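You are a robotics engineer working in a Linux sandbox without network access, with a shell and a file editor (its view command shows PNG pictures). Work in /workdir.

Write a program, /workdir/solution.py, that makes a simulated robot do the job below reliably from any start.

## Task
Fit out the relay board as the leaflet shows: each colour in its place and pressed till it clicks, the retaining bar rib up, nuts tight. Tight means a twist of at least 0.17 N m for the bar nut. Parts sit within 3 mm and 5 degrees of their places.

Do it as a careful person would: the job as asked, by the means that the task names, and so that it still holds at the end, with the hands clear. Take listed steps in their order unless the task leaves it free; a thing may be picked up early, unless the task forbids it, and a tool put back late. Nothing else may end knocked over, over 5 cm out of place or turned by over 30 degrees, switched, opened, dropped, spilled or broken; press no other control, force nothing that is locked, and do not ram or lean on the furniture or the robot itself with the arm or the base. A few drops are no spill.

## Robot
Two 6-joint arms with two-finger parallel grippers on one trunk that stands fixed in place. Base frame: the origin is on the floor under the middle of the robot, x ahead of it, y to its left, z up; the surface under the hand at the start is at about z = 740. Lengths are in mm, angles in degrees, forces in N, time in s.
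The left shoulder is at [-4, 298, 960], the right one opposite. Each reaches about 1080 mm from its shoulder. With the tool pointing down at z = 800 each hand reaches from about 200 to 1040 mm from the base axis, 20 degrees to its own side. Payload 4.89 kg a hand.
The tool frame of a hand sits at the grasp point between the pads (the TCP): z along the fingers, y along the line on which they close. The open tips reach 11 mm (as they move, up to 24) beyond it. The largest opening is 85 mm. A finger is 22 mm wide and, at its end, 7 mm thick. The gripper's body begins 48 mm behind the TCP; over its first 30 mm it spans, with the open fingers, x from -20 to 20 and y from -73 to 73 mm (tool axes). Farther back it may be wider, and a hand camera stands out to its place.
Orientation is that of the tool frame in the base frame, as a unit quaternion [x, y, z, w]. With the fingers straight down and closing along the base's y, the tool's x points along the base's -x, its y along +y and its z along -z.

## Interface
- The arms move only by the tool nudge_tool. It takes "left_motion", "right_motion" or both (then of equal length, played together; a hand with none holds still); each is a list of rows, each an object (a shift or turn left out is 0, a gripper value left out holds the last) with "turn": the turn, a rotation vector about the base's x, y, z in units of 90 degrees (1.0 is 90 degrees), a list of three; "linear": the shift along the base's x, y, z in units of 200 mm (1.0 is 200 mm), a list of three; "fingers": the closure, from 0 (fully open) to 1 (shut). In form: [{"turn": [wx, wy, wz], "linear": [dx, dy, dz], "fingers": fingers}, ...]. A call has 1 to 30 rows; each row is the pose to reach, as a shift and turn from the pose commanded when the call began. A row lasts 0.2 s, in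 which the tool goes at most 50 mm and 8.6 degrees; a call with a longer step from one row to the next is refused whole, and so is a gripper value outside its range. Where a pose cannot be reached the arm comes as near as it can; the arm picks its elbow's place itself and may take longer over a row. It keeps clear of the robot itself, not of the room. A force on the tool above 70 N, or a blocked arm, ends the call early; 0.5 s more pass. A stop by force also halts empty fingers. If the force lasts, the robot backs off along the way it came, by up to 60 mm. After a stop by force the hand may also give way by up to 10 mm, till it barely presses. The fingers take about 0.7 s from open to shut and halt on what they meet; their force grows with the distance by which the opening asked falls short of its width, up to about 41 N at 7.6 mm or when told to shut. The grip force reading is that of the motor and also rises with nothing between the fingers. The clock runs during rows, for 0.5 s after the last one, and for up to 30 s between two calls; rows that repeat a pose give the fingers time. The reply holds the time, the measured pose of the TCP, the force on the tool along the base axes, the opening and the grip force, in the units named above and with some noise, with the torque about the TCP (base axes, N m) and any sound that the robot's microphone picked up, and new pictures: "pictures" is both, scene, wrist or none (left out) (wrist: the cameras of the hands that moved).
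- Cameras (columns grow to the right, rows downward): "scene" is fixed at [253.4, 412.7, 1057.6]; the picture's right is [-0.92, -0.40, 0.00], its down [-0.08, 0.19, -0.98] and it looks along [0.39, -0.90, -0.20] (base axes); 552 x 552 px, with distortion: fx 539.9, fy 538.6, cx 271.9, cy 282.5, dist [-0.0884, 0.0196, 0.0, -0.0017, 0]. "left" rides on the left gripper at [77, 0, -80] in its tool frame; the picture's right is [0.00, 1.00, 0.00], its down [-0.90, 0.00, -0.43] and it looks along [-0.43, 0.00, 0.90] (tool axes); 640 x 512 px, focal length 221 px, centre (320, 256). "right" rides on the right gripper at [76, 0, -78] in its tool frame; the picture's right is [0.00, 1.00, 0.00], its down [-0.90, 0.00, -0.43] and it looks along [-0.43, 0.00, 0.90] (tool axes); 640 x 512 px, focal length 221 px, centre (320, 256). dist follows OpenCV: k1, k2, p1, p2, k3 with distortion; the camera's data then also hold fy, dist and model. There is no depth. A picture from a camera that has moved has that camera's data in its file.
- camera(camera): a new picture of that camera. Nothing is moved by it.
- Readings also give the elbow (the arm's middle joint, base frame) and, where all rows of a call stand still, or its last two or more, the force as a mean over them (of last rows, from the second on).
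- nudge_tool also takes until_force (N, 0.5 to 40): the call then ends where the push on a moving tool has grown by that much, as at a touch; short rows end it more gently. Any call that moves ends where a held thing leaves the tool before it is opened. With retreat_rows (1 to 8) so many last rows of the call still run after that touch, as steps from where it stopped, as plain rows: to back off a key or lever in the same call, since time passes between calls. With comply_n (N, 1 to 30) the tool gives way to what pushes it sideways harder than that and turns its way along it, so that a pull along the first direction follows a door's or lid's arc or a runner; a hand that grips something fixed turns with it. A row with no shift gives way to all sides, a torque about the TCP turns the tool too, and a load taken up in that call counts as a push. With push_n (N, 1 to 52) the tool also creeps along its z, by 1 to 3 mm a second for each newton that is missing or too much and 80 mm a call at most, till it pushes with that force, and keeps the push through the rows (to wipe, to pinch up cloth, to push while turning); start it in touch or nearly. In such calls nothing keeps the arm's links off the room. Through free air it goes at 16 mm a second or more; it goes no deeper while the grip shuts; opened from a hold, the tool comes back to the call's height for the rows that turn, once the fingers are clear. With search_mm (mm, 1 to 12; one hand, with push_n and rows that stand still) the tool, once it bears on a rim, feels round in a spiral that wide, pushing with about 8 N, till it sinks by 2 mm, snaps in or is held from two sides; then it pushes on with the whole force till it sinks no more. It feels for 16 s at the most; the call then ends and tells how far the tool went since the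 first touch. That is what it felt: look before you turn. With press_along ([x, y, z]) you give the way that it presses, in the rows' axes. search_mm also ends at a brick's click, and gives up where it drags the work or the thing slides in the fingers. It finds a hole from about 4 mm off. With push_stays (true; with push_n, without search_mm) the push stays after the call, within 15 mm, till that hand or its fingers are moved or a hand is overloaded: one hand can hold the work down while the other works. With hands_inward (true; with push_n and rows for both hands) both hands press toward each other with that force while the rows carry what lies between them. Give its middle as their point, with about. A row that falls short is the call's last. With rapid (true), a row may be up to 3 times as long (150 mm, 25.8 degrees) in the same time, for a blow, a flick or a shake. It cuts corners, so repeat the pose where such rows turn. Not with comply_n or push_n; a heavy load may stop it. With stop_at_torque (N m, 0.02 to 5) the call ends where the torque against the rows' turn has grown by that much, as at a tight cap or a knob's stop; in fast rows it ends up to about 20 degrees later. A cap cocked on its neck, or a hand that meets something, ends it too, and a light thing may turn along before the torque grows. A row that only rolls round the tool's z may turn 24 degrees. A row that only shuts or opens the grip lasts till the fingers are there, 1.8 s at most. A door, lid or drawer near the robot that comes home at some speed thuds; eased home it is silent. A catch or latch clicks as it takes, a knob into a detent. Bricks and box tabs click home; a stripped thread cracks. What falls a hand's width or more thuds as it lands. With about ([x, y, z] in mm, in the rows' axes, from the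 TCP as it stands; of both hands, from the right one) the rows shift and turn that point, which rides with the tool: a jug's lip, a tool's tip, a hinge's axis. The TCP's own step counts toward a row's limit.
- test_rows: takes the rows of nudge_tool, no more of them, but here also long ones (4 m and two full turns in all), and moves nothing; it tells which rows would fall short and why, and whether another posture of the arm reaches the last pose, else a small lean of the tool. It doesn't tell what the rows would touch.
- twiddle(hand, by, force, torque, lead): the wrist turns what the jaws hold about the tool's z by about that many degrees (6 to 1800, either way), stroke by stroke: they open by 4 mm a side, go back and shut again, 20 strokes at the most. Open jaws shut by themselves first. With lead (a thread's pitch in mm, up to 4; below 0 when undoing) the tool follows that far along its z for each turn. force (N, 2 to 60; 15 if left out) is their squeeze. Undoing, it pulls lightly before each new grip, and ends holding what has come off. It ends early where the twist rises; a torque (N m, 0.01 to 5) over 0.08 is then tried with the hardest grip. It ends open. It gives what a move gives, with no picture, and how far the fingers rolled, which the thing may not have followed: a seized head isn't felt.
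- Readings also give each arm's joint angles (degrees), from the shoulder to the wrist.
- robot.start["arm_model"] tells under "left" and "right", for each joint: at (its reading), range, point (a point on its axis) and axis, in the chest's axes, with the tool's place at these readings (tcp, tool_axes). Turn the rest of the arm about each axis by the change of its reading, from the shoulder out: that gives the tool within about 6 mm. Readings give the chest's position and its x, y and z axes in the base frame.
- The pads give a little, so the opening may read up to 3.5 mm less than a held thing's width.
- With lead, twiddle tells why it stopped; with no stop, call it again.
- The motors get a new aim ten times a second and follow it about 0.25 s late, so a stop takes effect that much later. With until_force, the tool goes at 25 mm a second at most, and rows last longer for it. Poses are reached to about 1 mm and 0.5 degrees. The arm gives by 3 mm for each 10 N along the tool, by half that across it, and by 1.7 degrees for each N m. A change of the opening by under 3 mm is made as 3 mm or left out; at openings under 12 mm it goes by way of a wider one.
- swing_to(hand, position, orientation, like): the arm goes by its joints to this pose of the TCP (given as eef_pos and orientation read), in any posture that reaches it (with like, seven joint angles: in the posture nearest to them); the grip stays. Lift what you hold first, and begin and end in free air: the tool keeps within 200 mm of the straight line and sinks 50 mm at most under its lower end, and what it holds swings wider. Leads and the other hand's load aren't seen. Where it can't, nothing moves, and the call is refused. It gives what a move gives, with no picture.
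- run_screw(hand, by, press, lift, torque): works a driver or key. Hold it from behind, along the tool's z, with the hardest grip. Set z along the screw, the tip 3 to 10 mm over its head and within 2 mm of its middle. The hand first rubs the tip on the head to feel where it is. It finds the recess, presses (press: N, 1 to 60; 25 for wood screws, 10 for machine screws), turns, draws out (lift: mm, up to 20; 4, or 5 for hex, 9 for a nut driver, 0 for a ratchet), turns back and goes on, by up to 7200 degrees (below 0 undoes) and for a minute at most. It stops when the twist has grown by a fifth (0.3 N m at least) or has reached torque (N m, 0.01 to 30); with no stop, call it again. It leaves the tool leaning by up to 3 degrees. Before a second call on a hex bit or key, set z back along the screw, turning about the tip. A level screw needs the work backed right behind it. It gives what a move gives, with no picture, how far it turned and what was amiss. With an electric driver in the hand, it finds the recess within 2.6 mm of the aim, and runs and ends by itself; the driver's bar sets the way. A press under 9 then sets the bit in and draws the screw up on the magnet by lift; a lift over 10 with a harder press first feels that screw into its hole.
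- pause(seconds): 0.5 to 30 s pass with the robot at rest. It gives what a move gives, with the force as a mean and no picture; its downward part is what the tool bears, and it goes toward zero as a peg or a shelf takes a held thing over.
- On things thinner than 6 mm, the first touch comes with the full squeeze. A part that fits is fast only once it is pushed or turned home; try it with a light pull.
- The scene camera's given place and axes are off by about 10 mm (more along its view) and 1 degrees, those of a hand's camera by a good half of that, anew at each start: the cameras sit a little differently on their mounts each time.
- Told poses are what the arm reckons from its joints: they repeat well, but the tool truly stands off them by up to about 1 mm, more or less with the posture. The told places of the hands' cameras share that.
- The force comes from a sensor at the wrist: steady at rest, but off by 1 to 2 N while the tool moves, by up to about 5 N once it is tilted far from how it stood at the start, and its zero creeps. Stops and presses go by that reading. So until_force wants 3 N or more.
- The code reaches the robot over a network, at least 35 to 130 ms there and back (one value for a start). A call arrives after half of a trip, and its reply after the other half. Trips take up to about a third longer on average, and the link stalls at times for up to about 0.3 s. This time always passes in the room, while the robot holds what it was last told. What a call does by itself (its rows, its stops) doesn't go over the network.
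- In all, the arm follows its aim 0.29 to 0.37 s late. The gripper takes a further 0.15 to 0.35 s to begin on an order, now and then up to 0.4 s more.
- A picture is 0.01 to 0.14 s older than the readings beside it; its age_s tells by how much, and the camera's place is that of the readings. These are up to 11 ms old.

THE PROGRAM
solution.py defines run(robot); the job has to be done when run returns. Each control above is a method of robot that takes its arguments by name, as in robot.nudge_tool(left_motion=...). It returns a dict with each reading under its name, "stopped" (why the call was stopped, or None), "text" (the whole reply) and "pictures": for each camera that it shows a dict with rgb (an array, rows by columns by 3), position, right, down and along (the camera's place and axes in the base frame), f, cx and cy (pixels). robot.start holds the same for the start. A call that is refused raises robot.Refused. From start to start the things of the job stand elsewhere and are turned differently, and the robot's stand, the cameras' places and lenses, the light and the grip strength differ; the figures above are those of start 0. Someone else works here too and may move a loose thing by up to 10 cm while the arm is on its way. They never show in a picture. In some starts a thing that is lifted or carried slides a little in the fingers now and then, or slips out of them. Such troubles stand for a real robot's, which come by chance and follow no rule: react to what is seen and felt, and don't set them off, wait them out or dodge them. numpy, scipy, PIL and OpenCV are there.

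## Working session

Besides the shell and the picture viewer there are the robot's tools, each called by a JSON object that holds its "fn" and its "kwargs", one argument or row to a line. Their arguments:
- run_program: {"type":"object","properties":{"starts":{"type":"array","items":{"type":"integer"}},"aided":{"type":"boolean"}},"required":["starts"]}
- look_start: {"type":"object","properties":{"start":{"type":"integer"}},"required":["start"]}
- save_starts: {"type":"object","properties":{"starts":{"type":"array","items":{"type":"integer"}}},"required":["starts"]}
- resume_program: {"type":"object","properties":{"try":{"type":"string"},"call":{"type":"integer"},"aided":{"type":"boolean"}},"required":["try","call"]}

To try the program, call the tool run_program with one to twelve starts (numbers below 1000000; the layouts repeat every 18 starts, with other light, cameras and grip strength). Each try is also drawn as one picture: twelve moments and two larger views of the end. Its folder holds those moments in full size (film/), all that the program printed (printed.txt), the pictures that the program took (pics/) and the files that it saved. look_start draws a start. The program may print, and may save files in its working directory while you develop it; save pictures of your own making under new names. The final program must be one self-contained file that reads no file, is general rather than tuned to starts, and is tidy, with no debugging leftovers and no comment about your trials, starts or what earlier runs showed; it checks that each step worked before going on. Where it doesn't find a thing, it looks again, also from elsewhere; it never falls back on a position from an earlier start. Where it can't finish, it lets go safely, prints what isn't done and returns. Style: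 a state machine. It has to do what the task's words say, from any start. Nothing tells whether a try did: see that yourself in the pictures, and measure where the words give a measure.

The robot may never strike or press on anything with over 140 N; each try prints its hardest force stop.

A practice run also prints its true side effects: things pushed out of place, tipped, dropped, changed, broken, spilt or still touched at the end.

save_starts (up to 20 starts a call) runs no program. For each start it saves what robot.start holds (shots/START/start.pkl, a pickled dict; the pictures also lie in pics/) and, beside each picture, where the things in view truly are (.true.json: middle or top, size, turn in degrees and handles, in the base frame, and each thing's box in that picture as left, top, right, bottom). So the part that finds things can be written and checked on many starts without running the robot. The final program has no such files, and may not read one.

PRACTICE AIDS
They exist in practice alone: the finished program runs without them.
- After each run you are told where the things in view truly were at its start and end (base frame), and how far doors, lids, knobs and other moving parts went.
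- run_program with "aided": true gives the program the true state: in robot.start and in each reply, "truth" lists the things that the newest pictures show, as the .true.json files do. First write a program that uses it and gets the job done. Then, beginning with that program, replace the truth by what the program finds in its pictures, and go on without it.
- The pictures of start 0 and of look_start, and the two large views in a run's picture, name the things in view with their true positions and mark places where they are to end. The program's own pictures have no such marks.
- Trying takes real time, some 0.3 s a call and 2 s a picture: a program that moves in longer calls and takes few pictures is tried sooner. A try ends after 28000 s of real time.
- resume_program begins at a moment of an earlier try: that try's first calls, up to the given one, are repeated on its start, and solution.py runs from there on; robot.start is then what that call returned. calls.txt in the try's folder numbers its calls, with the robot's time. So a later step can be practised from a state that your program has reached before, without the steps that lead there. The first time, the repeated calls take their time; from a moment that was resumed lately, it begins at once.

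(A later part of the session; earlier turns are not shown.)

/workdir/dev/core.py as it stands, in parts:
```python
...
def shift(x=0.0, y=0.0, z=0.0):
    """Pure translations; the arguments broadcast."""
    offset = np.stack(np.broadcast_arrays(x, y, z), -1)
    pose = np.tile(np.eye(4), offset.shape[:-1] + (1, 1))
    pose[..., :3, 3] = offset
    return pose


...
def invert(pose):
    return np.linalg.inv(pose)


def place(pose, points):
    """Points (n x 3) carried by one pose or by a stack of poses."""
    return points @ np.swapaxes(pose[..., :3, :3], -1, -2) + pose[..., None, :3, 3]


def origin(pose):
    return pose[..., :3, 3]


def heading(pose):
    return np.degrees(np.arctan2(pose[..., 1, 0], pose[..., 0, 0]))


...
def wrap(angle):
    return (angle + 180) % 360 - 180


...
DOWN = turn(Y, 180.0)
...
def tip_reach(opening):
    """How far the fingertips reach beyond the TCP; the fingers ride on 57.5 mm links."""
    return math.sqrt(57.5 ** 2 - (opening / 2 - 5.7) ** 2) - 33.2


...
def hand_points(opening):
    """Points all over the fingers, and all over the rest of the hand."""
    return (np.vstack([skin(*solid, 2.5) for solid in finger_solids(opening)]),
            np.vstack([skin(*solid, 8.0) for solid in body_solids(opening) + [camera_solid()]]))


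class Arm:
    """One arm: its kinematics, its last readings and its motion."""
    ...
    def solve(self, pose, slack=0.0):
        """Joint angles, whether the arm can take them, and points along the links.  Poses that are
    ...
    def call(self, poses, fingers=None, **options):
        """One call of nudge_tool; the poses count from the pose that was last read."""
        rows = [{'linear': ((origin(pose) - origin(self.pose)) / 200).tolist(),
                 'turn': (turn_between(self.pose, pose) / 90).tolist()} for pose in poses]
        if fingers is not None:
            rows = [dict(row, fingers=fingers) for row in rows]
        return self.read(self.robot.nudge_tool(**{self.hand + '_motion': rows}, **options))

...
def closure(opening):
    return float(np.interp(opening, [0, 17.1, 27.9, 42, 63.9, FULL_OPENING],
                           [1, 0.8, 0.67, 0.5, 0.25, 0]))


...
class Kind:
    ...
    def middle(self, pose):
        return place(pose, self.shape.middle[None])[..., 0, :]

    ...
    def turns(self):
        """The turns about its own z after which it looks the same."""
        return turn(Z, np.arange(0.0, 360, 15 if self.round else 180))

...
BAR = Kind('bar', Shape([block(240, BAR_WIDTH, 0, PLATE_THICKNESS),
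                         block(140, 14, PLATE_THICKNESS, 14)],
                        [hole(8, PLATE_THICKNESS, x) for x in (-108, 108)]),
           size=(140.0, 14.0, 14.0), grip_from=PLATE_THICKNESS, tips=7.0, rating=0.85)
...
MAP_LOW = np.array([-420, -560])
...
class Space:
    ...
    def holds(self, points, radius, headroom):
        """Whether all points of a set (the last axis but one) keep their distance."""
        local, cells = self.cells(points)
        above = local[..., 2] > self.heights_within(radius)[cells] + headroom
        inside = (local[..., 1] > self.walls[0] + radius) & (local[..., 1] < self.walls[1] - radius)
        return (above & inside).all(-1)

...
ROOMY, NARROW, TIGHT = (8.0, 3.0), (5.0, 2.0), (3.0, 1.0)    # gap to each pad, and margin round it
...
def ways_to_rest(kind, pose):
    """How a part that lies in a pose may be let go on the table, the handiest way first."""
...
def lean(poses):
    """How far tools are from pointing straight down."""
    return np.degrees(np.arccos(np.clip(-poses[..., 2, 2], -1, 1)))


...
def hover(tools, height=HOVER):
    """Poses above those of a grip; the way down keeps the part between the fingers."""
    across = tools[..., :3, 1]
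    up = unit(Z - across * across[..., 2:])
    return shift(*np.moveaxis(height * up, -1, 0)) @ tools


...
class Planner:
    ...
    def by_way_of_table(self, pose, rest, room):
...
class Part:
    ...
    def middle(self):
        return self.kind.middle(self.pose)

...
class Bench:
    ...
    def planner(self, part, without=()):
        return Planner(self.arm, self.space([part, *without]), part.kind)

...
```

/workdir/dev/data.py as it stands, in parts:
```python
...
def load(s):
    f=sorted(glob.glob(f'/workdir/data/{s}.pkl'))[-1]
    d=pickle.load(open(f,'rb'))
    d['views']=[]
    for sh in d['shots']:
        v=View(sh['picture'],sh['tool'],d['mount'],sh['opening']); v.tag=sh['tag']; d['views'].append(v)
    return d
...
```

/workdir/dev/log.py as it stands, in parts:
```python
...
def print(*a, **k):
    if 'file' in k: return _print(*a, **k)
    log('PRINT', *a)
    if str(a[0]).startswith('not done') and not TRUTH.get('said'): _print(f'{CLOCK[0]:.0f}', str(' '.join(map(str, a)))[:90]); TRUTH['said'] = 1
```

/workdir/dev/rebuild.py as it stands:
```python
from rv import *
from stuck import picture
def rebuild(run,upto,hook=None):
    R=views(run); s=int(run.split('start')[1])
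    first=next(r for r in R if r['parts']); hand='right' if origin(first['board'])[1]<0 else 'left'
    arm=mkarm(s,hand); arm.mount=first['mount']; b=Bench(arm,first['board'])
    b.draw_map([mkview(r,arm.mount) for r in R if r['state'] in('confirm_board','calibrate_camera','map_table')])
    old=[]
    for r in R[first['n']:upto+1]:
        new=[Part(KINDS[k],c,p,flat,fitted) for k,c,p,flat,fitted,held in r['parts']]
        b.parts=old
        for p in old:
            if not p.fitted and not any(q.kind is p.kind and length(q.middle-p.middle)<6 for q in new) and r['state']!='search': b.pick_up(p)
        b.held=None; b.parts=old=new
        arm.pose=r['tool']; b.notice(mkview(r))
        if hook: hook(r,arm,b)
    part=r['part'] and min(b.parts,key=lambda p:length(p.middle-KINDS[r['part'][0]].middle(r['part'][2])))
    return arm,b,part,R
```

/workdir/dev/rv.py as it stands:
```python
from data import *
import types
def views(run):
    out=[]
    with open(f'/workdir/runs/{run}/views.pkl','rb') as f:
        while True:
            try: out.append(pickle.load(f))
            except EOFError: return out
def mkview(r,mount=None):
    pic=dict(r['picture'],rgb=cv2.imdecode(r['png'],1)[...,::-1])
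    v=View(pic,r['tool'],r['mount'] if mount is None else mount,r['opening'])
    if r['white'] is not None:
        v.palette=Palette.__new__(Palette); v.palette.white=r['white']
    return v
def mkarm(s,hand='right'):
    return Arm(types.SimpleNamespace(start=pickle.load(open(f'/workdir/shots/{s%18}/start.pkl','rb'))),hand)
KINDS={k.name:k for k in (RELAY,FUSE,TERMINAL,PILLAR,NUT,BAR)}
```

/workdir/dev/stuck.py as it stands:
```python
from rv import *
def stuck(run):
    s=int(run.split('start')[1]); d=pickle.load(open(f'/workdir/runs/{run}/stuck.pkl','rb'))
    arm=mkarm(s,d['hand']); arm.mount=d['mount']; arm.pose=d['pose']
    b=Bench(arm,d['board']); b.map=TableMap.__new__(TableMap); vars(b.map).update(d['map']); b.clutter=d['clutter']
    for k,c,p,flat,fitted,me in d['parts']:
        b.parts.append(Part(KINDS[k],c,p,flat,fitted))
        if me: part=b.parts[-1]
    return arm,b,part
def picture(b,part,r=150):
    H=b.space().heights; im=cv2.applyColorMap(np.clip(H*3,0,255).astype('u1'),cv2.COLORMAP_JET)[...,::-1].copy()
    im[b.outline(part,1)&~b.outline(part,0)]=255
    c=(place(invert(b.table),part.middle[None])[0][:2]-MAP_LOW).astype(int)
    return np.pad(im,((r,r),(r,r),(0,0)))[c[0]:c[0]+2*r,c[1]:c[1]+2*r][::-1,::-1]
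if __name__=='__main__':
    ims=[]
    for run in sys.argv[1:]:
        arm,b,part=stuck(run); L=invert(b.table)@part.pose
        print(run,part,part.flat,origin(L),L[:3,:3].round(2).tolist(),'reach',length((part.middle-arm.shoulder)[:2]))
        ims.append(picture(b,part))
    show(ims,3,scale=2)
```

```bash
cd /workdir; grep -n "done: white pillar on the right" runs/037_start294/log.txt; awk '/done: white pillar on the right/{f=1} f' runs/037_start294/log.txt | cut -c1-190 | head -90; for d in runs/037_*; do echo $d $(grep -c RAISED $d/log.txt); grep RAISED $d/log.txt | head -4 | cut -c1-150; done
```

```text
385: 1589.9 PRINT done: white pillar on the right stud
 1589.9 PRINT done: white pillar on the right stud
 1589.9 tick_off [ 721.3 -419.   849.6] op 24.8 [0.0s #481]
 1589.9 choose [ 721.3 -419.   849.6] op 24.8 [0.0s #481]
 1606.4    fit_bar metal bar v106 1.00 at [-166.8  -80.2   13.1] z-row [-0.0, -0.65, 0.76] err [ 0.7 -0.2  0.4]
 1606.4 study flat False [11.0s #484]
 1606.4 choose metal bar at [-167.  -80.   13.] up 0.8 w14 gap8 lean 40>5 to [   0. -240.] up 1 [7.4s #484]
 1624.0    refine approach bar v109 1.04 shift [ 0.3  0.  -0. ] turn [ 0.4 -0.   0. ] err [0.7 0.  0.3]
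 1624.0 approach [ 465.4 -356.9  812.3] op 30.4 [2.2s #485]
 1634.6 take RAISED Trouble('the fingers shut to 0 mm, not on the metal bar') call 489
 1634.6 PRINT take: the fingers shut to 0 mm, not on the metal bar
 1638.7 recover RAISED Trouble('a move fell short') call 491
 1638.7 PRINT recover: a move fell short
 1641.4 recover RAISED Trouble('a move fell short') call 493
 1641.4 PRINT recover: a move fell short
 1643.9 recover RAISED Trouble('a move fell short') call 495
 1643.9 PRINT recover: a move fell short
 1646.5 recover RAISED Trouble('a move fell short') call 497
 1646.5 PRINT recover: a move fell short
 1649.0 recover RAISED Trouble('a move fell short') call 499
 1649.0 PRINT recover: a move fell short
 1651.5 recover RAISED Trouble('a move fell short') call 501
 1651.5 PRINT recover: a move fell short
 1654.1 recover RAISED Trouble('a move fell short') call 503
 1654.1 PRINT recover: a move fell short
 1656.6 recover RAISED Trouble('a move fell short') call 505
 1656.6 PRINT recover: a move fell short
 1659.1 recover RAISED Trouble('a move fell short') call 507
 1659.1 PRINT recover: a move fell short
 1661.7 recover RAISED Trouble('a move fell short') call 509
 1661.7 PRINT recover: a move fell short
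 1664.2 recover RAISED Trouble('a move fell short') call 511
 1664.2 PRINT recover: a move fell short
 1666.8 recover RAISED Trouble('a move fell short') call 513
 1666.8 PRINT recover: a move fell short
 1669.3 recover RAISED Trouble('a move fell short') call 515
 1669.3 PRINT recover: a move fell short
 1671.8 recover RAISED Trouble('a move fell short') call 517
 1671.8 PRINT recover: a move fell short
 1671.8 withdraw [ 455.6 -355.6  823.9] op 30.0 [1.2s #517]
 1671.8 PRINT not done: metal bar on the pillars
 1671.8 PRINT not done: black nut on the left stud
 1671.8 PRINT not done: black nut on the right stud
runs/037_start288 0
runs/037_start290 2
  301.9 carry RAISED Trouble('a move was stopped: stopped in row 10 (left hand): the held thing left the tool; the comman call 87
 1170.7 carry RAISED Trouble('a move was stopped: stopped in row 21 (left hand): the held thing left the tool; the comman call 377
runs/037_start292 0
runs/037_start294 20
    0.0 find_board RAISED Trouble('the board is not plain to see yet') call 0
  135.8 take RAISED Trouble('a move was stopped: stopped in row 7 (right hand): the held thing left the tool; the comman call 29
  244.8 take RAISED Trouble('a move was stopped: stopped in row 7 (right hand): the held thing left the tool; the comman call 55
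  715.6 set_down RAISED Trouble('a move was stopped: stopped in row 8 (right hand): the held thing left the tool; the comman call 207
runs/037_start297 1
  324.3 study RAISED Trouble('the blue relay is not where it seemed to be') call 93
runs/037_start298 4
  802.7 carry RAISED Trouble('a move was stopped: stopped in row 18 (right hand): the held thing left the tool; the comma call 253
 1053.6 carry RAISED Trouble('a move was stopped: stopped in row 13 (right hand): the held thing left the tool; the comma call 324
 1155.9 carry RAISED Trouble('a move was stopped: stopped in row 4 (right hand): the held thing left the tool; the comman call 351
 1430.8 take RAISED Trouble('a move was stopped: stopped in row 6 (right hand): the held thing left the tool; the comman call 444
runs/037_start300 1
  466.9 take RAISED Trouble('a move was stopped: stopped in row 7 (right hand): the held thing left the tool; the comman call 144
runs/037_start301 2
  522.9 approach RAISED Trouble('the red fuse is not where it was') call 155
  592.8 search RAISED Trouble('the red fuse is not to be seen') call 171
```

```bash
cd /workdir && sed -n '484,494p' runs/037_start294/calls.txt | cut -c1-260; ls runs/037_start294 runs/037_start294/film; ls runs/037_start294/pics | tail -5; python3 - <<'EOF'
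import json
d=json.load(open('/workdir/shots/6/pics/000_scene.true.json'))
ts=d if isinstance(d,list) else d.get('things',d)
for t in ts:
    if t['name'] not in('pillar',) and 'relay' not in t['name'] and 'fuse' not in t['name'] and 'terminal' not in t['name']: print(t)
EOF
```

```text
484 1606.4 s nudge_tool
485 1624.0 s nudge_tool
486 1626.9 s nudge_tool
487 1630.9 s nudge_tool
488 1632.7 s nudge_tool
489 1634.6 s nudge_tool
490 1636.2 s pause
491 1638.7 s nudge_tool
492 1640.4 s pause
493 1641.4 s nudge_tool
494 1643.0 s pause
runs/037_start294:
calls.txt
film
film.png
log.txt
pics
printed.txt
solution.py
views.pkl

runs/037_start294/film:
00_0s.png
01_53s.png
02_126s.png
03_185s.png
04_264s.png
05_370s.png
06_571s.png
07_788s.png
08_1029s.png
09_1222s.png
10_1435s.png
11_1672s.png
540_right.png
541_right.json
541_right.png
542_right.json
542_right.png
{'name': 'retaining bar', 'centre': [513.0, -391.0, 753.0], 'size': [240.0, 24.0, 14.0], 'yaw': -92.0, 'tilt': 44, 'foot_top_z': [740.0, 767.0], 'box': [285, 303, 352, 361]}
{'name': 'bar nut', 'centre': [821.0, -186.0, 748.0], 'size': [25.0, 25.0, 16.0], 'yaw': -164.0, 'tilt': 0, 'foot_top_z': [740.0, 756.0], 'box': [121, 333, 136, 345]}
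{'name': 'bar nut', 'centre': [583.0, -387.0, 748.0], 'size': [25.0, 25.0, 16.0], 'yaw': -107.0, 'tilt': 0, 'foot_top_z': [740.0, 756.0], 'box': [283, 318, 296, 330]}
```

```bash
cd /workdir && cat > dev/t50.py <<'EOF'
from rv import *
R=views(sys.argv[1]); ns=list(map(int,sys.argv[2:]))
ims=[cv2.imdecode(R[n]['png'],1) for n in ns]
for n in ns: print(n,R[n]['state'],origin(R[n]['tool']).round(),[ (t['centre'],t['tilt'],t['yaw']) for t in R[n]['truth'] or [] if 'retaining' in t['name']])
while len(ims)%2: ims.append(ims[0]*0)
cv2.imwrite('/tmp/m.png',np.vstack([np.hstack(ims[k:k+2]) for k in range(0,len(ims),2)]))
EOF
dev/py dev/t50.py 037_start294 106 107 108 109
```

```text
106 study [ 544. -388.  908.] [([513.0, -391.0, 753.0], 44, -92.0)]
107 study [ 507. -401.  911.] [([513.0, -391.0, 753.0], 44, -92.0)]
108 study [ 514. -379.  910.] [([513.0, -391.0, 753.0], 44, -92.0)]
109 approach [ 465. -357.  812.] [([513.0, -391.0, 753.0], 44, -92.0)]
```

View /tmp/m.png

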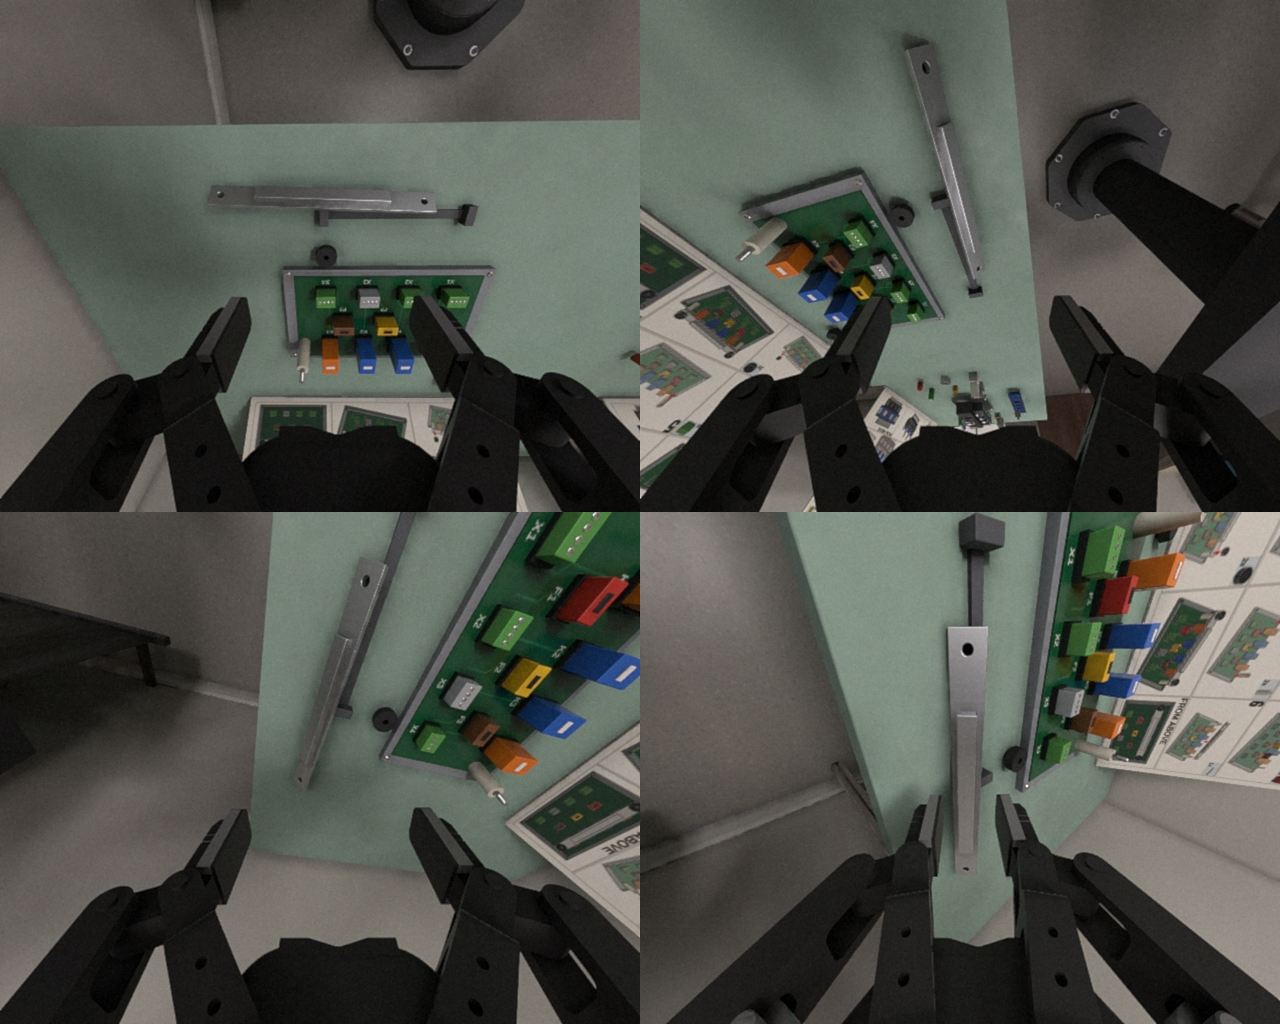

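View /workdir/runs/037_start294/film/11_1672s.png

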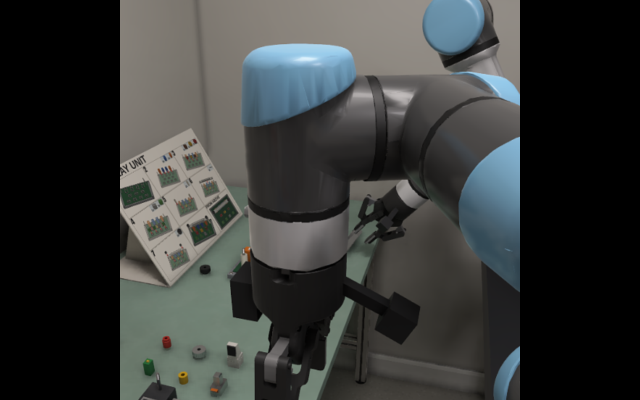

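```bash
cd /workdir && grep -h -A3 "choose metal bar" runs/*/log.txt | grep -B0 -A3 "up 0\.[6-8]" | cut -c1-170 | head -60; cat > /tmp/x.py <<'EOF'
from rv import *
R=views('037_start294'); p=R[109]['plan']; print(p['grip'].round(2), R[109]['part'][2].round(2))
EOF
cp /tmp/x.py dev/x.py; dev/py dev/x.py
cat dev/core.py > solution.py; cat >> solution.py <<'EOF'

def run(robot):
    arm = Arm(robot, 'right')
    ims = []
    for op in (30, 22, 16, 10, 0):
        r = arm.call([arm.pose] * 3, closure(op), pictures='wrist')
        print(op, arm.opening, origin(arm.pose), r['right_contact_force'], [(t['centre'], t['tilt'], t['yaw']) for t in r.get('truth', []) if 'retaining' in t['name']])
EOF
```

```text
 1299.2 choose metal bar at [-167.  -80.   13.] up 0.8 w14 gap8 lean 41>0 to [  -0. -240.] up 1 [2.0s #430]
 1307.4 approach RAISED Trouble('a move fell short') call 431
 1307.4 PRINT approach: a move fell short
 1310.0 recover [ 466.5 -361.   839.7] op 29.9 [0.0s #433]
--
 1346.4 choose metal bar at [-167.  -80.   13.] up 0.8 w14 gap8 lean 41>0 to [  -0. -240.] up 1 [1.4s #439]
 1353.9 approach RAISED Trouble('a move fell short') call 440
 1353.9 PRINT approach: a move fell short
 1356.5 recover [ 466.1 -360.5  838.4] op 29.7 [0.0s #442]
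--
 1392.0 choose metal bar at [-167.  -80.   13.] up 0.8 w14 gap8 lean 41>0 to [  -0. -240.] up 1 [1.5s #448]
 1400.2 approach RAISED Trouble('a move fell short') call 449
 1400.2 PRINT approach: a move fell short
 1402.8 recover [ 466.6 -361.   838.5] op 29.9 [0.0s #451]
--
 1437.3 choose metal bar at [-167.  -80.   13.] up 0.8 w14 gap8 lean 41>0 to [  -0. -240.] up 1 [1.4s #457]
 1444.7 approach RAISED Trouble('a move fell short') call 458
 1444.7 PRINT approach: a move fell short
 1447.2 recover [ 466.2 -360.5  838.3] op 30.8 [0.0s #460]
--
 1480.7 choose metal bar at [-167.  -80.   13.] up 0.8 w14 gap8 lean 41>0 to [  -0. -240.] up 1 [1.0s #466]
 1486.7 approach RAISED Trouble('a move fell short') call 467
 1486.7 PRINT approach: a move fell short
 1489.3 recover [ 466.2 -360.3  838.2] op 29.7 [0.0s #469]
--
 1523.3 choose metal bar at [-167.  -80.   13.] up 0.8 w14 gap8 lean 41>0 to [  -0. -240.] up 1 [1.1s #475]
 1530.7 approach RAISED Trouble('a move fell short') call 476
 1530.7 PRINT approach: a move fell short
 1533.3 recover [ 465.8 -361.2  840.4] op 29.9 [0.0s #478]
--
 1568.0 choose metal bar at [-167.  -80.   13.] up 0.8 w14 gap8 lean 41>0 to [  -0. -240.] up 1 [1.3s #484]
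 1575.2 approach RAISED Trouble('a move fell short') call 485
 1575.2 PRINT approach: a move fell short
 1577.8 recover [ 465.9 -360.9  839.2] op 29.9 [0.0s #487]
--
 1610.8 choose metal bar at [-167.  -80.   13.] up 0.8 w14 gap8 lean 41>0 to [  -0. -240.] up 1 [1.4s #493]
 1618.4 approach RAISED Trouble('a move fell short') call 494
 1618.4 PRINT approach: a move fell short
 1621.0 recover [ 466.4 -361.3  838.8] op 30.4 [0.0s #496]
--
 1656.1 choose metal bar at [-167.  -80.   13.] up 0.7 w14 gap8 lean 42>0 to [  -0. -240.] up 1 [1.3s #502]
 1663.3 approach RAISED Trouble('a move fell short') call 503
 1663.3 PRINT approach: a move fell short
 1665.9 recover [ 466.1 -361.2  840.3] op 29.9 [0.0s #505]
--
 1701.9 choose metal bar at [-167.  -80.   13.] up 0.8 w14 gap8 lean 41>0 to [  -0. -240.] up 1 [1.4s #511]
 1709.4 approach RAISED Trouble('a move fell short') call 512
 1709.4 PRINT approach: a move fell short
 1712.0 recover [ 465.6 -360.9  839.3] op 30.4 [0.0s #514]
--
 1747.2 choose metal bar at [-167.  -80.   13.] up 0.8 w14 gap8 lean 41>0 to [  -0. -240.] up 1 [1.5s #520]
 1754.5 approach RAISED Trouble('a move fell short') call 521
 1754.5 PRINT approach: a move fell short
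 1757.1 recover [ 466.6 -360.6  839.4] op 29.9 [0.0s #523]
--
 1792.2 choose metal bar at [-167.  -80.   13.] up 0.7 w14 gap8 lean 41>0 to [  -0. -240.] up 1 [1.1s #529]
 1799.3 approach RAISED Trouble('a move fell short') call 530
 1799.3 PRINT approach: a move fell short
 1801.9 recover [ 467.1 -361.3  839.9] op 30.4 [0.0s #532]
--
[[ 1.   -0.   -0.09 32.29]
 [-0.   -1.    0.   -0.  ]
 [-0.09  0.   -1.   35.69]
 [ 0.    0.    0.    1.  ]] [[   0.04   -0.76   -0.65  518.18]
 [   1.      0.03    0.02 -391.39]
 [  -0.     -0.65    0.76  748.03]
 [   0.      0.      0.      1.  ]]
```

{"fn": "resume_program", "kwargs": {
  "try": "037_start294",
  "call": 487,
  "aided": true
}}

```text
start 294: the program crashed; ended at 1631 s after 0 calls; force stops 0; side effects: none; picture: runs/038_start294/film.png
truly, at the start (base frame, mm): retaining bar middle [513.0, -391.0, 753.0], turned -92.0 degrees; pillar middle [818.0, -235.0, 762.0], turned 48.0 degrees; pillar middle [727.0, -538.0, 762.0], turned 154.0 degrees; orange relay middle [504.0, -155.0, 750.0], turned -81.0 degrees; blue relay middle [786.0, -368.0, 750.0], turned -27.0 degrees; blue relay middle [551.0, -66.0, 750.0], turned 28.0 degrees; orange relay middle [745.0, -143.0, 750.0], turned -164.0 degrees; red fuse plug middle [659.0, -137.0, 746.0], turned 28.0 degrees; yellow fuse plug middle [742.0, -38.0, 746.0], turned 129.0 degrees; brown fuse plug middle [562.0, -136.0, 746.0], turned -54.0 degrees; green terminal block middle [790.0, -431.0, 748.0], turned -45.0 degrees; green terminal block middle [647.0, -612.0, 748.0], turned 170.0 degrees; grey terminal block middle [719.0, -579.0, 748.0], turned -84.0 degrees; green terminal block middle [580.0, -490.0, 748.0], turned 138.0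 degrees; bar nut middle [821.0, -186.0, 748.0], turned -164.0 degrees; bar nut middle [583.0, -387.0, 748.0], turned -107.0 degrees
truly, at the end (base frame, mm): retaining bar middle [513.0, -391.0, 753.0], turned -92.0 degrees; pillar middle [721.0, -202.0, 776.0], turned 121.0 degrees; pillar middle [722.0, -418.0, 776.0], turned -176.0 degrees; orange relay middle [722.0, -382.0, 774.0], turned -90.0 degrees; blue relay middle [722.0, -286.0, 774.0], turned 90.0 degrees; blue relay middle [722.0, -334.0, 774.0], turned -90.0 degrees; orange relay middle [722.0, -238.0, 774.0], turned -90.0 degrees; red fuse plug middle [675.0, -255.0, 767.0], turned 90.0 degrees; yellow fuse plug middle [675.0, -310.0, 767.0], turned -90.0 degrees; brown fuse plug middle [675.0, -365.0, 767.0], turned -90.0 degrees; green terminal block middle [632.0, -232.0, 766.0], turned -90.0 degrees; green terminal block middle [632.0, -388.0, 766.0], turned -89.0 degrees; grey terminal block middle [632.0, -336.0, 766.0], turned -90.0 degrees; green terminal block middle [632.0, -284.0, 766.0], turned -90.0 degrees; bar nut middle [821.0, -186.0, 748.0], turned -164.0 degrees; bar nut middle [583.0, -387.0, 748.0], turned -107.0 degrees
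Traceback (most recent call last):
  File "solution.py", line 2369, in run
    arm = Arm(robot, 'right')
  File "solution.py", line 196, in __init__
    picture = robot.start['pictures'][hand]
              ~~~~~~~~~~~~~~~~~~~~~~~^^^^^^
KeyError: 'right'
```

```bash
cd /workdir && cat dev/core.py > solution.py; cat >> solution.py <<'EOF'

def run(robot):
    robot.start['pictures'] = robot.camera(camera='right')['pictures']
    arm = Arm(robot, 'right')
    for op in (30, 22, 16, 10, 0):
        r = arm.call([arm.pose] * 3, closure(op), pictures='wrist')
        print(op, arm.opening, origin(arm.pose), r['right_contact_force'], [(t['centre'], t['tilt'], t['yaw']) for t in r.get('truth', []) if 'retaining' in t['name']])
EOF
for d in runs/0[2-3]*; do s=${d##*start}; if [ $((s%18)) = 6 -o $((s%18)) = 9 ] && [ -f $d/log.txt ]; then echo $d; grep -A2 "choose metal bar" $d/log.txt | grep -v "^--" | cut -c1-130 | head -3; grep -A7 "choose metal bar" $d/log.txt | head -8 | grep -a "take\|carry" | cut -c1-150;  fi; done
```

```text
runs/022_start186
 1299.2 choose metal bar at [-167.  -80.   13.] up 0.8 w14 gap8 lean 41>0 to [  -0. -240.] up 1 [2.0s #430]
 1307.4 approach RAISED Trouble('a move fell short') call 431
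 1307.4 PRINT approach: a move fell short
runs/025_start204
 1655.1 choose metal bar at [-200.  -40.    8.] up 1.0 w14 gap8 lean 4>0 FINAL [0.2s #516]
 1661.9    refine approach bar v112 1.14 shift [-0.1 -0.   0. ] turn [ 0.2 -0.   0. ] err [-0.2  0.2  0.5]
 1661.9 approach [ 475.4 -351.1  819.4] op 30.0 [1.9s #517]
 1673.0 take [ 475.7 -351.3  818.7] op 14.4 [0.1s #521]
 1675.2 carry [ 722.6 -310.5  877.3] op 14.4 [0.3s #522]
runs/025_start207
 1529.0 choose metal bar at [ -79. -150.    7.] up 1.0 w14 gap8 lean 0>0 to [ -20. -240.] up 1 [1.6s #496]
 1537.0    refine approach bar v99 0.98 shift [-14.8  -0.6   1.5] turn [2.1 0.4 0.4] err [17.5  1.1  1.6]
 1537.0 approach [ 536.3 -460.6  819.4] op 30.0 [1.6s #497]
runs/026_start222
 1166.9 choose metal bar at [-167.  -80.   13.] up 0.8 w14 gap8 lean 41>5 to [   0. -240.] up 1 [2.3s #408]
 1175.3    refine approach bar v60 1.08 shift [ 0.1 -0.   0. ] turn [-0.2 -0.   0. ] err [ 0.1  0.3 -0.1]
 1175.3 approach [ 463.7 -356.8  811.4] op 30.4 [1.7s #409]
 1185.8 take [ 465.1 -356.5  811.1] op 14.0 [0.1s #413]
 1189.5 carry [ 653.3 -534.3  823.6] op 14.0 [0.2s #414]
runs/028_start240
 2218.6 choose metal bar at [-206.  -48.    8.] up 1.0 w14 gap8 lean 6>0 FINAL [0.3s #609]
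 2226.3    refine approach bar v163 1.25 shift [ 0.   0.1 -0.1] turn [ 0.6 -0.   0. ] err [-1.4 -0.9  0.7]
 2226.3 approach [ 466.8 -360.1  819.3] op 30.7 [2.8s #610]
 2237.7 take [ 467.  -359.8  819.1] op 14.4 [0.1s #614]
 2240.5 PRINT carry: dropped on purpose
runs/028_start243
runs/035_start258
 1243.9 choose metal bar at [-167.  -80.   13.] up 0.7 w14 gap8 lean 42>5 to [  -0. -240.] up 1 [4.6s #404]
 1257.9    refine approach bar v60 1.11 shift [ 0.  -0.1 -0. ] turn [-0.1  0.  -0. ] err [ 0.1 -0.4  0.1]
 1257.9 approach [ 463.8 -342.3  810. ] op 30.8 [3.3s #405]
 1270.0 take [ 463.2 -342.   810.2] op 13.9 [0.1s #409]
 1274.2       . carry off [-0.1  0.4 48.1] turn 0.3 op 0.0 ['stopped in row 15 (right hand): the held thing left the tool; the commanded pose is now t
 1274.2 carry RAISED Trouble('a move was stopped: stopped in row 15 (right hand): the held thing left the tool; the comma call 410
 1274.2 PRINT carry: a move was stopped: stopped in row 15 (right hand): the held thing left the tool; the commanded pose is now the measured one
runs/035_start261
 1289.1 choose metal bar at [ -32. -143.   13.] up 0.8 w14 gap5 lean 41>20 to [ -40. -240.] up 1 [3.9s #405]
 1305.0    refine approach bar v61 1.00 shift [ 0.1 -0.1  0. ] turn [-0.7 -0.   0. ] err [ 0.5  0.1 -0.1]
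 1305.0 approach [ 587.7 -499.   812.8] op 24.2 [3.1s #406]
 1317.2 take [ 587.8 -498.2  813.6] op 14.0 [0.1s #410]
 1320.2 carry [ 583.  -555.4  821.3] op 14.0 [0.5s #411]
runs/037_start294
 1606.4 choose metal bar at [-167.  -80.   13.] up 0.8 w14 gap8 lean 40>5 to [   0. -240.] up 1 [7.4s #484]
 1624.0    refine approach bar v109 1.04 shift [ 0.3  0.  -0. ] turn [ 0.4 -0.   0. ] err [0.7 0.  0.3]
 1624.0 approach [ 465.4 -356.9  812.3] op 30.4 [2.2s #485]
 1634.6 take RAISED Trouble('the fingers shut to 0 mm, not on the metal bar') call 489
 1634.6 PRINT take: the fingers shut to 0 mm, not on the metal bar
runs/037_start297
 1355.1 choose metal bar at [ -32. -143.   13.] up 0.8 w14 gap5 lean 40>15 to [ -40. -240.] up 1 [6.4s #436]
 1377.2    refine approach bar v76 0.95 shift [0.2 0.2 0.2] turn [-0.5 -0.1  0.1] err [ 0.2 -0.2 -0.4]
 1377.2 approach [ 547.9 -497.9  812.1] op 23.6 [2.5s #437]
 1388.6 take [ 548.2 -497.5  810.9] op 14.0 [0.1s #441]
 1391.5 carry [ 547.8 -575.5  822.3] op 14.0 [0.4s #442]
```

{"fn": "resume_program", "kwargs": {
  "try": "037_start294",
  "call": 487,
  "aided": true
}}

```text
start 294: the program ran to its end; ended at 1639 s after 6 calls; force stops 0; side effects: rb bar is still touched; picture: runs/039_start294/film.png
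truly, at the start (base frame, mm): retaining bar middle [513.0, -391.0, 753.0], turned -92.0 degrees; pillar middle [818.0, -235.0, 762.0], turned 48.0 degrees; pillar middle [727.0, -538.0, 762.0], turned 154.0 degrees; orange relay middle [504.0, -155.0, 750.0], turned -81.0 degrees; blue relay middle [786.0, -368.0, 750.0], turned -27.0 degrees; blue relay middle [551.0, -66.0, 750.0], turned 28.0 degrees; orange relay middle [745.0, -143.0, 750.0], turned -164.0 degrees; red fuse plug middle [659.0, -137.0, 746.0], turned 28.0 degrees; yellow fuse plug middle [742.0, -38.0, 746.0], turned 129.0 degrees; brown fuse plug middle [562.0, -136.0, 746.0], turned -54.0 degrees; green terminal block middle [790.0, -431.0, 748.0], turned -45.0 degrees; green terminal block middle [647.0, -612.0, 748.0], turned 170.0 degrees; grey terminal block middle [719.0, -579.0, 748.0], turned -84.0 degrees; green terminal block middle [580.0, -490.0, 748.0], turned 138.0 degrees; bar nut middle [821.0, -186.0, 748.0], turned -164.0 degrees; bar nut middle [583.0, -387.0, 748.0], turned -107.0 degrees
truly, at the end (base frame, mm): retaining bar middle [517.0, -392.0, 752.0], turned -93.0 degrees; pillar middle [721.0, -202.0, 776.0], turned 121.0 degrees; pillar middle [722.0, -418.0, 776.0], turned -176.0 degrees; orange relay middle [722.0, -382.0, 774.0], turned -90.0 degrees; blue relay middle [722.0, -286.0, 774.0], turned 90.0 degrees; blue relay middle [722.0, -334.0, 774.0], turned -90.0 degrees; orange relay middle [722.0, -238.0, 774.0], turned -90.0 degrees; red fuse plug middle [675.0, -255.0, 767.0], turned 90.0 degrees; yellow fuse plug middle [675.0, -310.0, 767.0], turned -90.0 degrees; brown fuse plug middle [675.0, -365.0, 767.0], turned -90.0 degrees; green terminal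 block middle [632.0, -232.0, 766.0], turned -90.0 degrees; green terminal block middle [632.0, -388.0, 766.0], turned -89.0 degrees; grey terminal block middle [632.0, -336.0, 766.0], turned -90.0 degrees; green terminal block middle [632.0, -284.0, 766.0], turned -90.0 degrees; bar nut middle [821.0, -186.0, 748.0], turned -164.0 degrees; bar nut middle [583.0, -387.0, 748.0], turned -107.0 degrees
30 30.4 [ 496.  -357.9  775.8] [0.9, -0.2, -1.3] [([513.0, -391.0, 753.0], 44, -92.0)]
22 22.4 [ 496.  -357.9  775.8] [1.4, -0.3, -1.3] [([513.0, -391.0, 753.0], 44, -92.0)]
16 16.4 [ 496.  -357.9  775.8] [1.3, -0.3, -1.5] [([513.0, -391.0, 753.0], 44, -92.0)]
10 7.1 [ 495.7 -357.9  775.9] [0.9, -0.6, -0.4] [([511.0, -391.0, 753.0], 81, -96.0)]
0 0.0 [ 494.5 -357.6  776.4] [-1.7, -0.2, -0.1] [([517.0, -392.0, 752.0], 89, -93.0)]
```

```bash
cd /workdir && cat > dev/t51.py <<'EOF'
from rebuild import *
import core
run,n=sys.argv[1],int(sys.argv[2])
arm,b,part,R=rebuild(run,n)
bar=next(p for p in b.parts if p.kind is BAR)
print((invert(b.table)@bar.pose).round(2))
pickle.dump((arm,b) if 0 else None,open('/tmp/none.pkl','wb'))
pl=b.planner(bar); sp=pl.space
c=(place(invert(b.table),bar.middle[None])[0][:2]-MAP_LOW).astype(int)
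if abs(bar.pose[0,0])>.7: print(sp.heights[c[0]-40:c[0]+41:10,c[1]-26:c[1]+27:2])
else: print(sp.heights[c[0]-26:c[0]+27:2,c[1]-40:c[1]+41:10].T)
def show(p):
    if not p: return None
    tip=(p.grip@shift(z=tip_reach(p.width)))
    return p.width,'y',p.grip[:3,1].round(2),'z',p.grip[:3,2].round(2),'tips',place(tip,np.array([[-11,0,0],[11,0,0.]])).round(1).tolist(),'lean',lean(bar.pose@p.grip).round(),lean(p.target@p.grip).round()
for rest in ways_to_rest(BAR,bar.pose)[:2]:
    for room in (ROOMY,NARROW,TIGHT):
        p=pl.by_way_of_table(bar.pose,rest,room)
        print(np.degrees(np.arctan2(rest[2,1],rest[2,2])).round(),room,*(show(p) or [None]))
for room in (ROOMY,NARROW,TIGHT):
  for along in (-30,0,30):
    for z in (6,7,8,9,10):
        tools=bar.pose@shift(along)@BAR.turns@shift(z=z+tip_reach(14))@DOWN
        op=14+2*room[0]; f,bd=hand_points(round(op))
        _,good,links=arm.solve(tools)
        r=[''.join('.x'[int(not v)] for v in t) for t in (good,sp.holds(links,50,58),sp.holds(place(tools,bd),room[1]+4,room[1]+3),sp.holds(place(tools,f),room[1],1.4),arm.solve(hover(tools))[1],arm.solve(shift(z=35)@hover(tools))[1])]
        print(room,along,z,*r,end=' | ')
    print()
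EOF
dev/py dev/t51.py 037_start294 109; dev/py dev/t51.py 037_start297 76
```

```text
[[   0.04   -0.76   -0.65 -162.29]
 [   1.      0.03    0.02  -80.39]
 [  -0.     -0.65    0.76    7.81]
 [   0.      0.      0.      1.  ]]
[[ 0  0  0  0  0  0  0  0  0  0  0  0  0  0  0  0  0  0  0  0  0  0  0  0  0  0  0]
 [ 0  0  0  0  0  0  0  0  0  0  0  0  0  0  0  0  0  0  0  0  0  0  0  0  0  0  0]
 [ 0  0  0  0  0  0  0  0  0  0  0  0  0  0  0  0  0  0  0  0  0  0  0  0  0  0  0]
 [ 0  0  0  0  0  0  0  0  0  0  0  0  0  0  0  0  0  0  0  0  0  0  0  0  0  0  0]
 [ 0  0  0  0  0  0  0  0  0  0  0  0  0  0  0  0  0  0  0  0  0  0 10 14 14 14 14]
 [ 0  0  0  0  0  0  0  0  0  0  0  0  0  0  0  0  0  0  0  0  0  0  0  0  0  0  0]
 [ 0  0  0  0  0  0  0  0  0  0  0  0  0  0  0  0  0  0  0  0  0  0  0  0  0  0  0]
 [ 0  0  0  0  0  0  0  0  0  0  0  0  0  0  0  0  0  0  0  0  0  0  0  0  0  0  0]
 [ 0  0  0  0  0  0  0  0  0  0  0  0  0  0  0  0  0  0  0  0  0  0  0  0  0  0  0]]
0.0 (8.0, 3.0) 14.0 y [-0. -1.  0.] z [-0.09  0.   -1.  ] tips [[19.2, 0.0, 12.5], [41.1, -0.0, 10.5]] lean 40.0 5.0
0.0 (5.0, 2.0) 14.0 y [-0. -1.  0.] z [-0.09  0.   -1.  ] tips [[19.0, 0.0, 10.5], [41.0, -0.0, 8.5]] lean 40.0 5.0
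0.0 (3.0, 1.0) 14.0 y [-0. -1.  0.] z [-0.17  0.   -0.98] tips [[-11.0, 0.0, 10.4], [10.7, -0.0, 6.6]] lean 41.0 10.0
55.0 (8.0, 3.0) None
55.0 (5.0, 2.0) None
55.0 (3.0, 1.0) None
(8.0, 3.0) -30 6 .. .. .. xx xx xx | (8.0, 3.0) -30 7 .. .. .. xx xx xx | (8.0, 3.0) -30 8 .. .. .. xx xx xx | (8.0, 3.0) -30 9 .. .. .. xx xx xx | (8.0, 3.0) -30 10 .. .. .. .. xx xx | 
(8.0, 3.0) 0 6 .. .. .. xx xx xx | (8.0, 3.0) 0 7 .. .. .. xx xx xx | (8.0, 3.0) 0 8 .. .. .. xx xx xx | (8.0, 3.0) 0 9 .. .. .. xx xx xx | (8.0, 3.0) 0 10 .. .. .. .. xx xx | 
(8.0, 3.0) 30 6 .. .. .. xx xx xx | (8.0, 3.0) 30 7 .. .. .. xx xx xx | (8.0, 3.0) 30 8 .. .. .. xx xx xx | (8.0, 3.0) 30 9 .. .. .. xx xx xx | (8.0, 3.0) 30 10 .. .. .. .. xx xx | 
(5.0, 2.0) -30 6 .. .. .. xx xx xx | (5.0, 2.0) -30 7 .. .. .. xx xx xx | (5.0, 2.0) -30 8 .. .. .. .. xx xx | (5.0, 2.0) -30 9 .. .. .. .. xx xx | (5.0, 2.0) -30 10 .. .. .. .. xx xx | 
(5.0, 2.0) 0 6 .. .. .. xx xx xx | (5.0, 2.0) 0 7 .. .. .. xx xx xx | (5.0, 2.0) 0 8 .. .. .. .. xx xx | (5.0, 2.0) 0 9 .. .. .. .. xx xx | (5.0, 2.0) 0 10 .. .. .. .. xx xx | 
(5.0, 2.0) 30 6 .. .. .. xx xx xx | (5.0, 2.0) 30 7 .. .. .. xx xx xx | (5.0, 2.0) 30 8 .. .. .. .. xx xx | (5.0, 2.0) 30 9 .. .. .. .. xx xx | (5.0, 2.0) 30 10 .. .. .. .. xx xx | 
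(3.0, 1.0) -30 6 .. .. .. xx xx xx | (3.0, 1.0) -30 7 .. .. .. .. xx xx | (3.0, 1.0) -30 8 .. .. .. .. xx xx | (3.0, 1.0) -30 9 .. .. .. .. xx xx | (3.0, 1.0) -30 10 .. .. .. .. xx xx | 
(3.0, 1.0) 0 6 .. .. .. xx xx xx | (3.0, 1.0) 0 7 .. .. .. .. xx xx | (3.0, 1.0) 0 8 .. .. .. .. xx xx | (3.0, 1.0) 0 9 .. .. .. .. xx xx | (3.0, 1.0) 0 10 .. .. .. .. xx xx | 
(3.0, 1.0) 30 6 .. .. .. xx xx xx | (3.0, 1.0) 30 7 .. .. .. .. xx xx | (3.0, 1.0) 30 8 .. .. .. .. xx xx | (3.0, 1.0) 30 9 .. .. .. .. xx xx | (3.0, 1.0) 30 10 .. .. .. .. xx xx | 
[[   1.      0.03   -0.02  -31.94]
 [  -0.03    0.79   -0.61 -138.36]
 [   0.      0.61    0.79    7.34]
 [   0.      0.      0.      1.  ]]
[[ 0  0  0  0  0  0  0  0  0  0  0  0  0  0  0  0  0  0  0  0 14 14 14 14 14 14 14]
 [ 0  0  0  0  0  0  0  0  0  0  0  0  0  0  0  0  0  0  0  0 14 14 14 14 14 14 14]
 [ 0  0  0  0  0  0  0  0  0  0  0  0  0  0  0  0  0  0  0  0 14 14 14 14 14 14 14]
 [ 0  0  0  0  0  0  0  0  0  0  0  0  0  0  0  0  0  0  0  0 14 14 14 14 14 14 14]
 [ 0  0  0  0  0  0  0  0  0  0  0  0  0  0  0  0  0  0  0  0 14 14 14 14 14 14 14]
 [ 0  0  0  0  0  0  0  0  0  0  0  0  0  0  0  0  0  0  0  0 14 14 14 14 14 14 14]
 [ 0  0  0  0  0  0  0  0  0  0  0  0  0  0  0  0  0  0  0  0 14 14 14 14 14 14 14]
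 [ 0  0  0  0  0  0  0  0  0  0  0  0  0  0  0  0  0  0  0  0 14 14 14 14 14 14 14]
 [ 0  0  0  0  0  0  0  0  0  0  0  0  0  0  0  0  0  0  0  0 14 14 14 14 14 14 14]]
0.0 (8.0, 3.0) None
0.0 (5.0, 2.0) 14.0 y [-0. -1.  0.] z [ 0.26 -0.   -0.97] tips [[-52.7, 0.0, 7.4], [-31.5, -0.0, 13.1]] lean 40.0 15.0
0.0 (3.0, 1.0) 14.0 y [-0. -1.  0.] z [ 0.26 -0.   -0.97] tips [[-55.6, 0.0, 6.7], [-34.4, -0.0, 12.3]] lean 40.0 15.0
55.0 (8.0, 3.0) None
55.0 (5.0, 2.0) None
55.0 (3.0, 1.0) None
(8.0, 3.0) -30 6 .. xx .. xx .. .. | (8.0, 3.0) -30 7 .. xx .. xx .. .. | (8.0, 3.0) -30 8 .. xx .. xx .. .. | (8.0, 3.0) -30 9 .. xx .. .. .. .. | (8.0, 3.0) -30 10 .. xx .. .. .. .. | 
(8.0, 3.0) 0 6 .. xx .. xx .. .. | (8.0, 3.0) 0 7 .. xx .. xx .. .. | (8.0, 3.0) 0 8 .. xx .. xx .. .. | (8.0, 3.0) 0 9 .. xx .. .. .. .. | (8.0, 3.0) 0 10 .. xx .. .. .. .. | 
(8.0, 3.0) 30 6 .. xx .. xx .. .. | (8.0, 3.0) 30 7 .. xx .. xx .. .. | (8.0, 3.0) 30 8 .. xx .. xx .. .. | (8.0, 3.0) 30 9 .. xx .. .. .. .. | (8.0, 3.0) 30 10 .. xx .. .. .. .. | 
(5.0, 2.0) -30 6 .. xx .. xx .. .. | (5.0, 2.0) -30 7 .. xx .. xx .. .. | (5.0, 2.0) -30 8 .. xx .. .. .. .. | (5.0, 2.0) -30 9 .. xx .. .. .. .. | (5.0, 2.0) -30 10 .. xx .. .. .. .. | 
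(5.0, 2.0) 0 6 .. xx .. xx .. .. | (5.0, 2.0) 0 7 .. xx .. xx .. .. | (5.0, 2.0) 0 8 .. xx .. .. .. .. | (5.0, 2.0) 0 9 .. xx .. .. .. .. | (5.0, 2.0) 0 10 .. xx .. .. .. .. | 
(5.0, 2.0) 30 6 .. xx .. xx .. .. | (5.0, 2.0) 30 7 .. xx .. xx .. .. | (5.0, 2.0) 30 8 .. xx .. .. .. .. | (5.0, 2.0) 30 9 .. xx .. .. .. .. | (5.0, 2.0) 30 10 .. xx .. .. .. .. | 
(3.0, 1.0) -30 6 .. xx .. .. .. .. | (3.0, 1.0) -30 7 .. xx .. .. .. .. | (3.0, 1.0) -30 8 .. xx .. .. .. .. | (3.0, 1.0) -30 9 .. xx .. .. .. .. | (3.0, 1.0) -30 10 .. xx .. .. .. .. | 
(3.0, 1.0) 0 6 .. xx .. .. .. .. | (3.0, 1.0) 0 7 .. xx .. .. .. .. | (3.0, 1.0) 0 8 .. xx .. .. .. .. | (3.0, 1.0) 0 9 .. xx .. .. .. .. | (3.0, 1.0) 0 10 .. xx .. .. .. .. | 
(3.0, 1.0) 30 6 .. xx .. .. .. .. | (3.0, 1.0) 30 7 .. xx .. .. .. .. | (3.0, 1.0) 30 8 .. xx .. .. .. .. | (3.0, 1.0) 30 9 .. xx .. .. .. .. | (3.0, 1.0) 30 10 .. xx .. .. .. .. | 
```

```bash
cd /workdir && cat > dev/t52.py <<'EOF'
from data import *
import json,glob
for s in range(18):
    e=pickle.load(open(f'/workdir/data/det{s}.pkl','rb'))
    t=None
    for f in glob.glob(f'/workdir/shots/{s}/pics/*.true.json'):
        d=json.load(open(f)); ts=d if isinstance(d,list) else d.get('things',d)
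        for x in ts:
            if 'retaining' in x['name']: t=x
    B=e['board']
    print(s,e['hand'],origin(B).round(),round(float(heading(B))),t and (place(invert(B),np.array([t['centre']]))[0].round(),round(float(wrap(t['yaw']-heading(B)))),t['tilt'],t['foot_top_z']))
EOF
dev/py dev/t52.py
```

```text
0 right [ 679. -361.  754.] 0 (array([-144.,    1.,    7.]), -90, 0, [754.0, 768.0])
1 right [ 630. -361.  755.] 0 (array([ -53., -140.,    3.]), 132, 7, [740.0, 777.0])
2 left [806. 297. 755.] 45 (array([-145.,   -0.,    6.]), -90, 0, [754.0, 768.0])
3 right [ 630. -311.  754.] 0 (array([-182.,  -82.,   -7.]), 83, 0, [740.0, 754.0])
4 right [ 630. -311.  754.] 0 (array([-145.,    1.,    7.]), -90, 0, [754.0, 768.0])
5 right [ 831. -311.  752.] 0 (array([-131.,   18.,    4.]), 100, 5, [740.0, 773.0])
6 right [ 680. -311.  754.] 0 (array([-167.,  -80.,   -1.]), -92, 44, [740.0, 767.0])
7 right [ 730. -310.  753.] 0 (array([-176.,   -9.,    2.]), 75, 4, [740.0, 770.0])
8 right [ 630. -310.  754.] 0 (array([-98., 222.,  -7.]), 84, 0, [740.0, 754.0])
9 right [ 630. -311.  754.] 0 (array([ -31., -142.,   -1.]), -2, 39, [740.0, 766.0])
10 right [ 731. -361.  753.] 0 (array([-146.,    0.,    8.]), -90, 0, [754.0, 768.0])
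11 right [ 630. -311.  755.] 0 (array([-133.,   67.,    4.]), 39, 17, [740.0, 777.0])
12 right [ 630. -311.  755.] 0 (array([-145.,    1.,    6.]), -90, 0, [754.0, 768.0])
13 right [ 730. -310.  755.] 0 (array([-145.,    0.,    6.]), -90, 0, [754.0, 768.0])
14 right [ 630. -360.  754.] 0 (array([-183.,   44.,   -7.]), -91, 0, [740.0, 754.0])
15 right [ 631. -360.  754.] 0 (array([-27., -30.,   7.]), 90, 0, [754.0, 768.0])
16 right [ 630. -311.  754.] 0 (array([-65., 107.,   7.]), 40, 0, [754.0, 768.0])
17 right [ 680. -309.  756.] 0 (array([-168.,  -53.,   -7.]), 83, 5, [740.0, 759.0])
```

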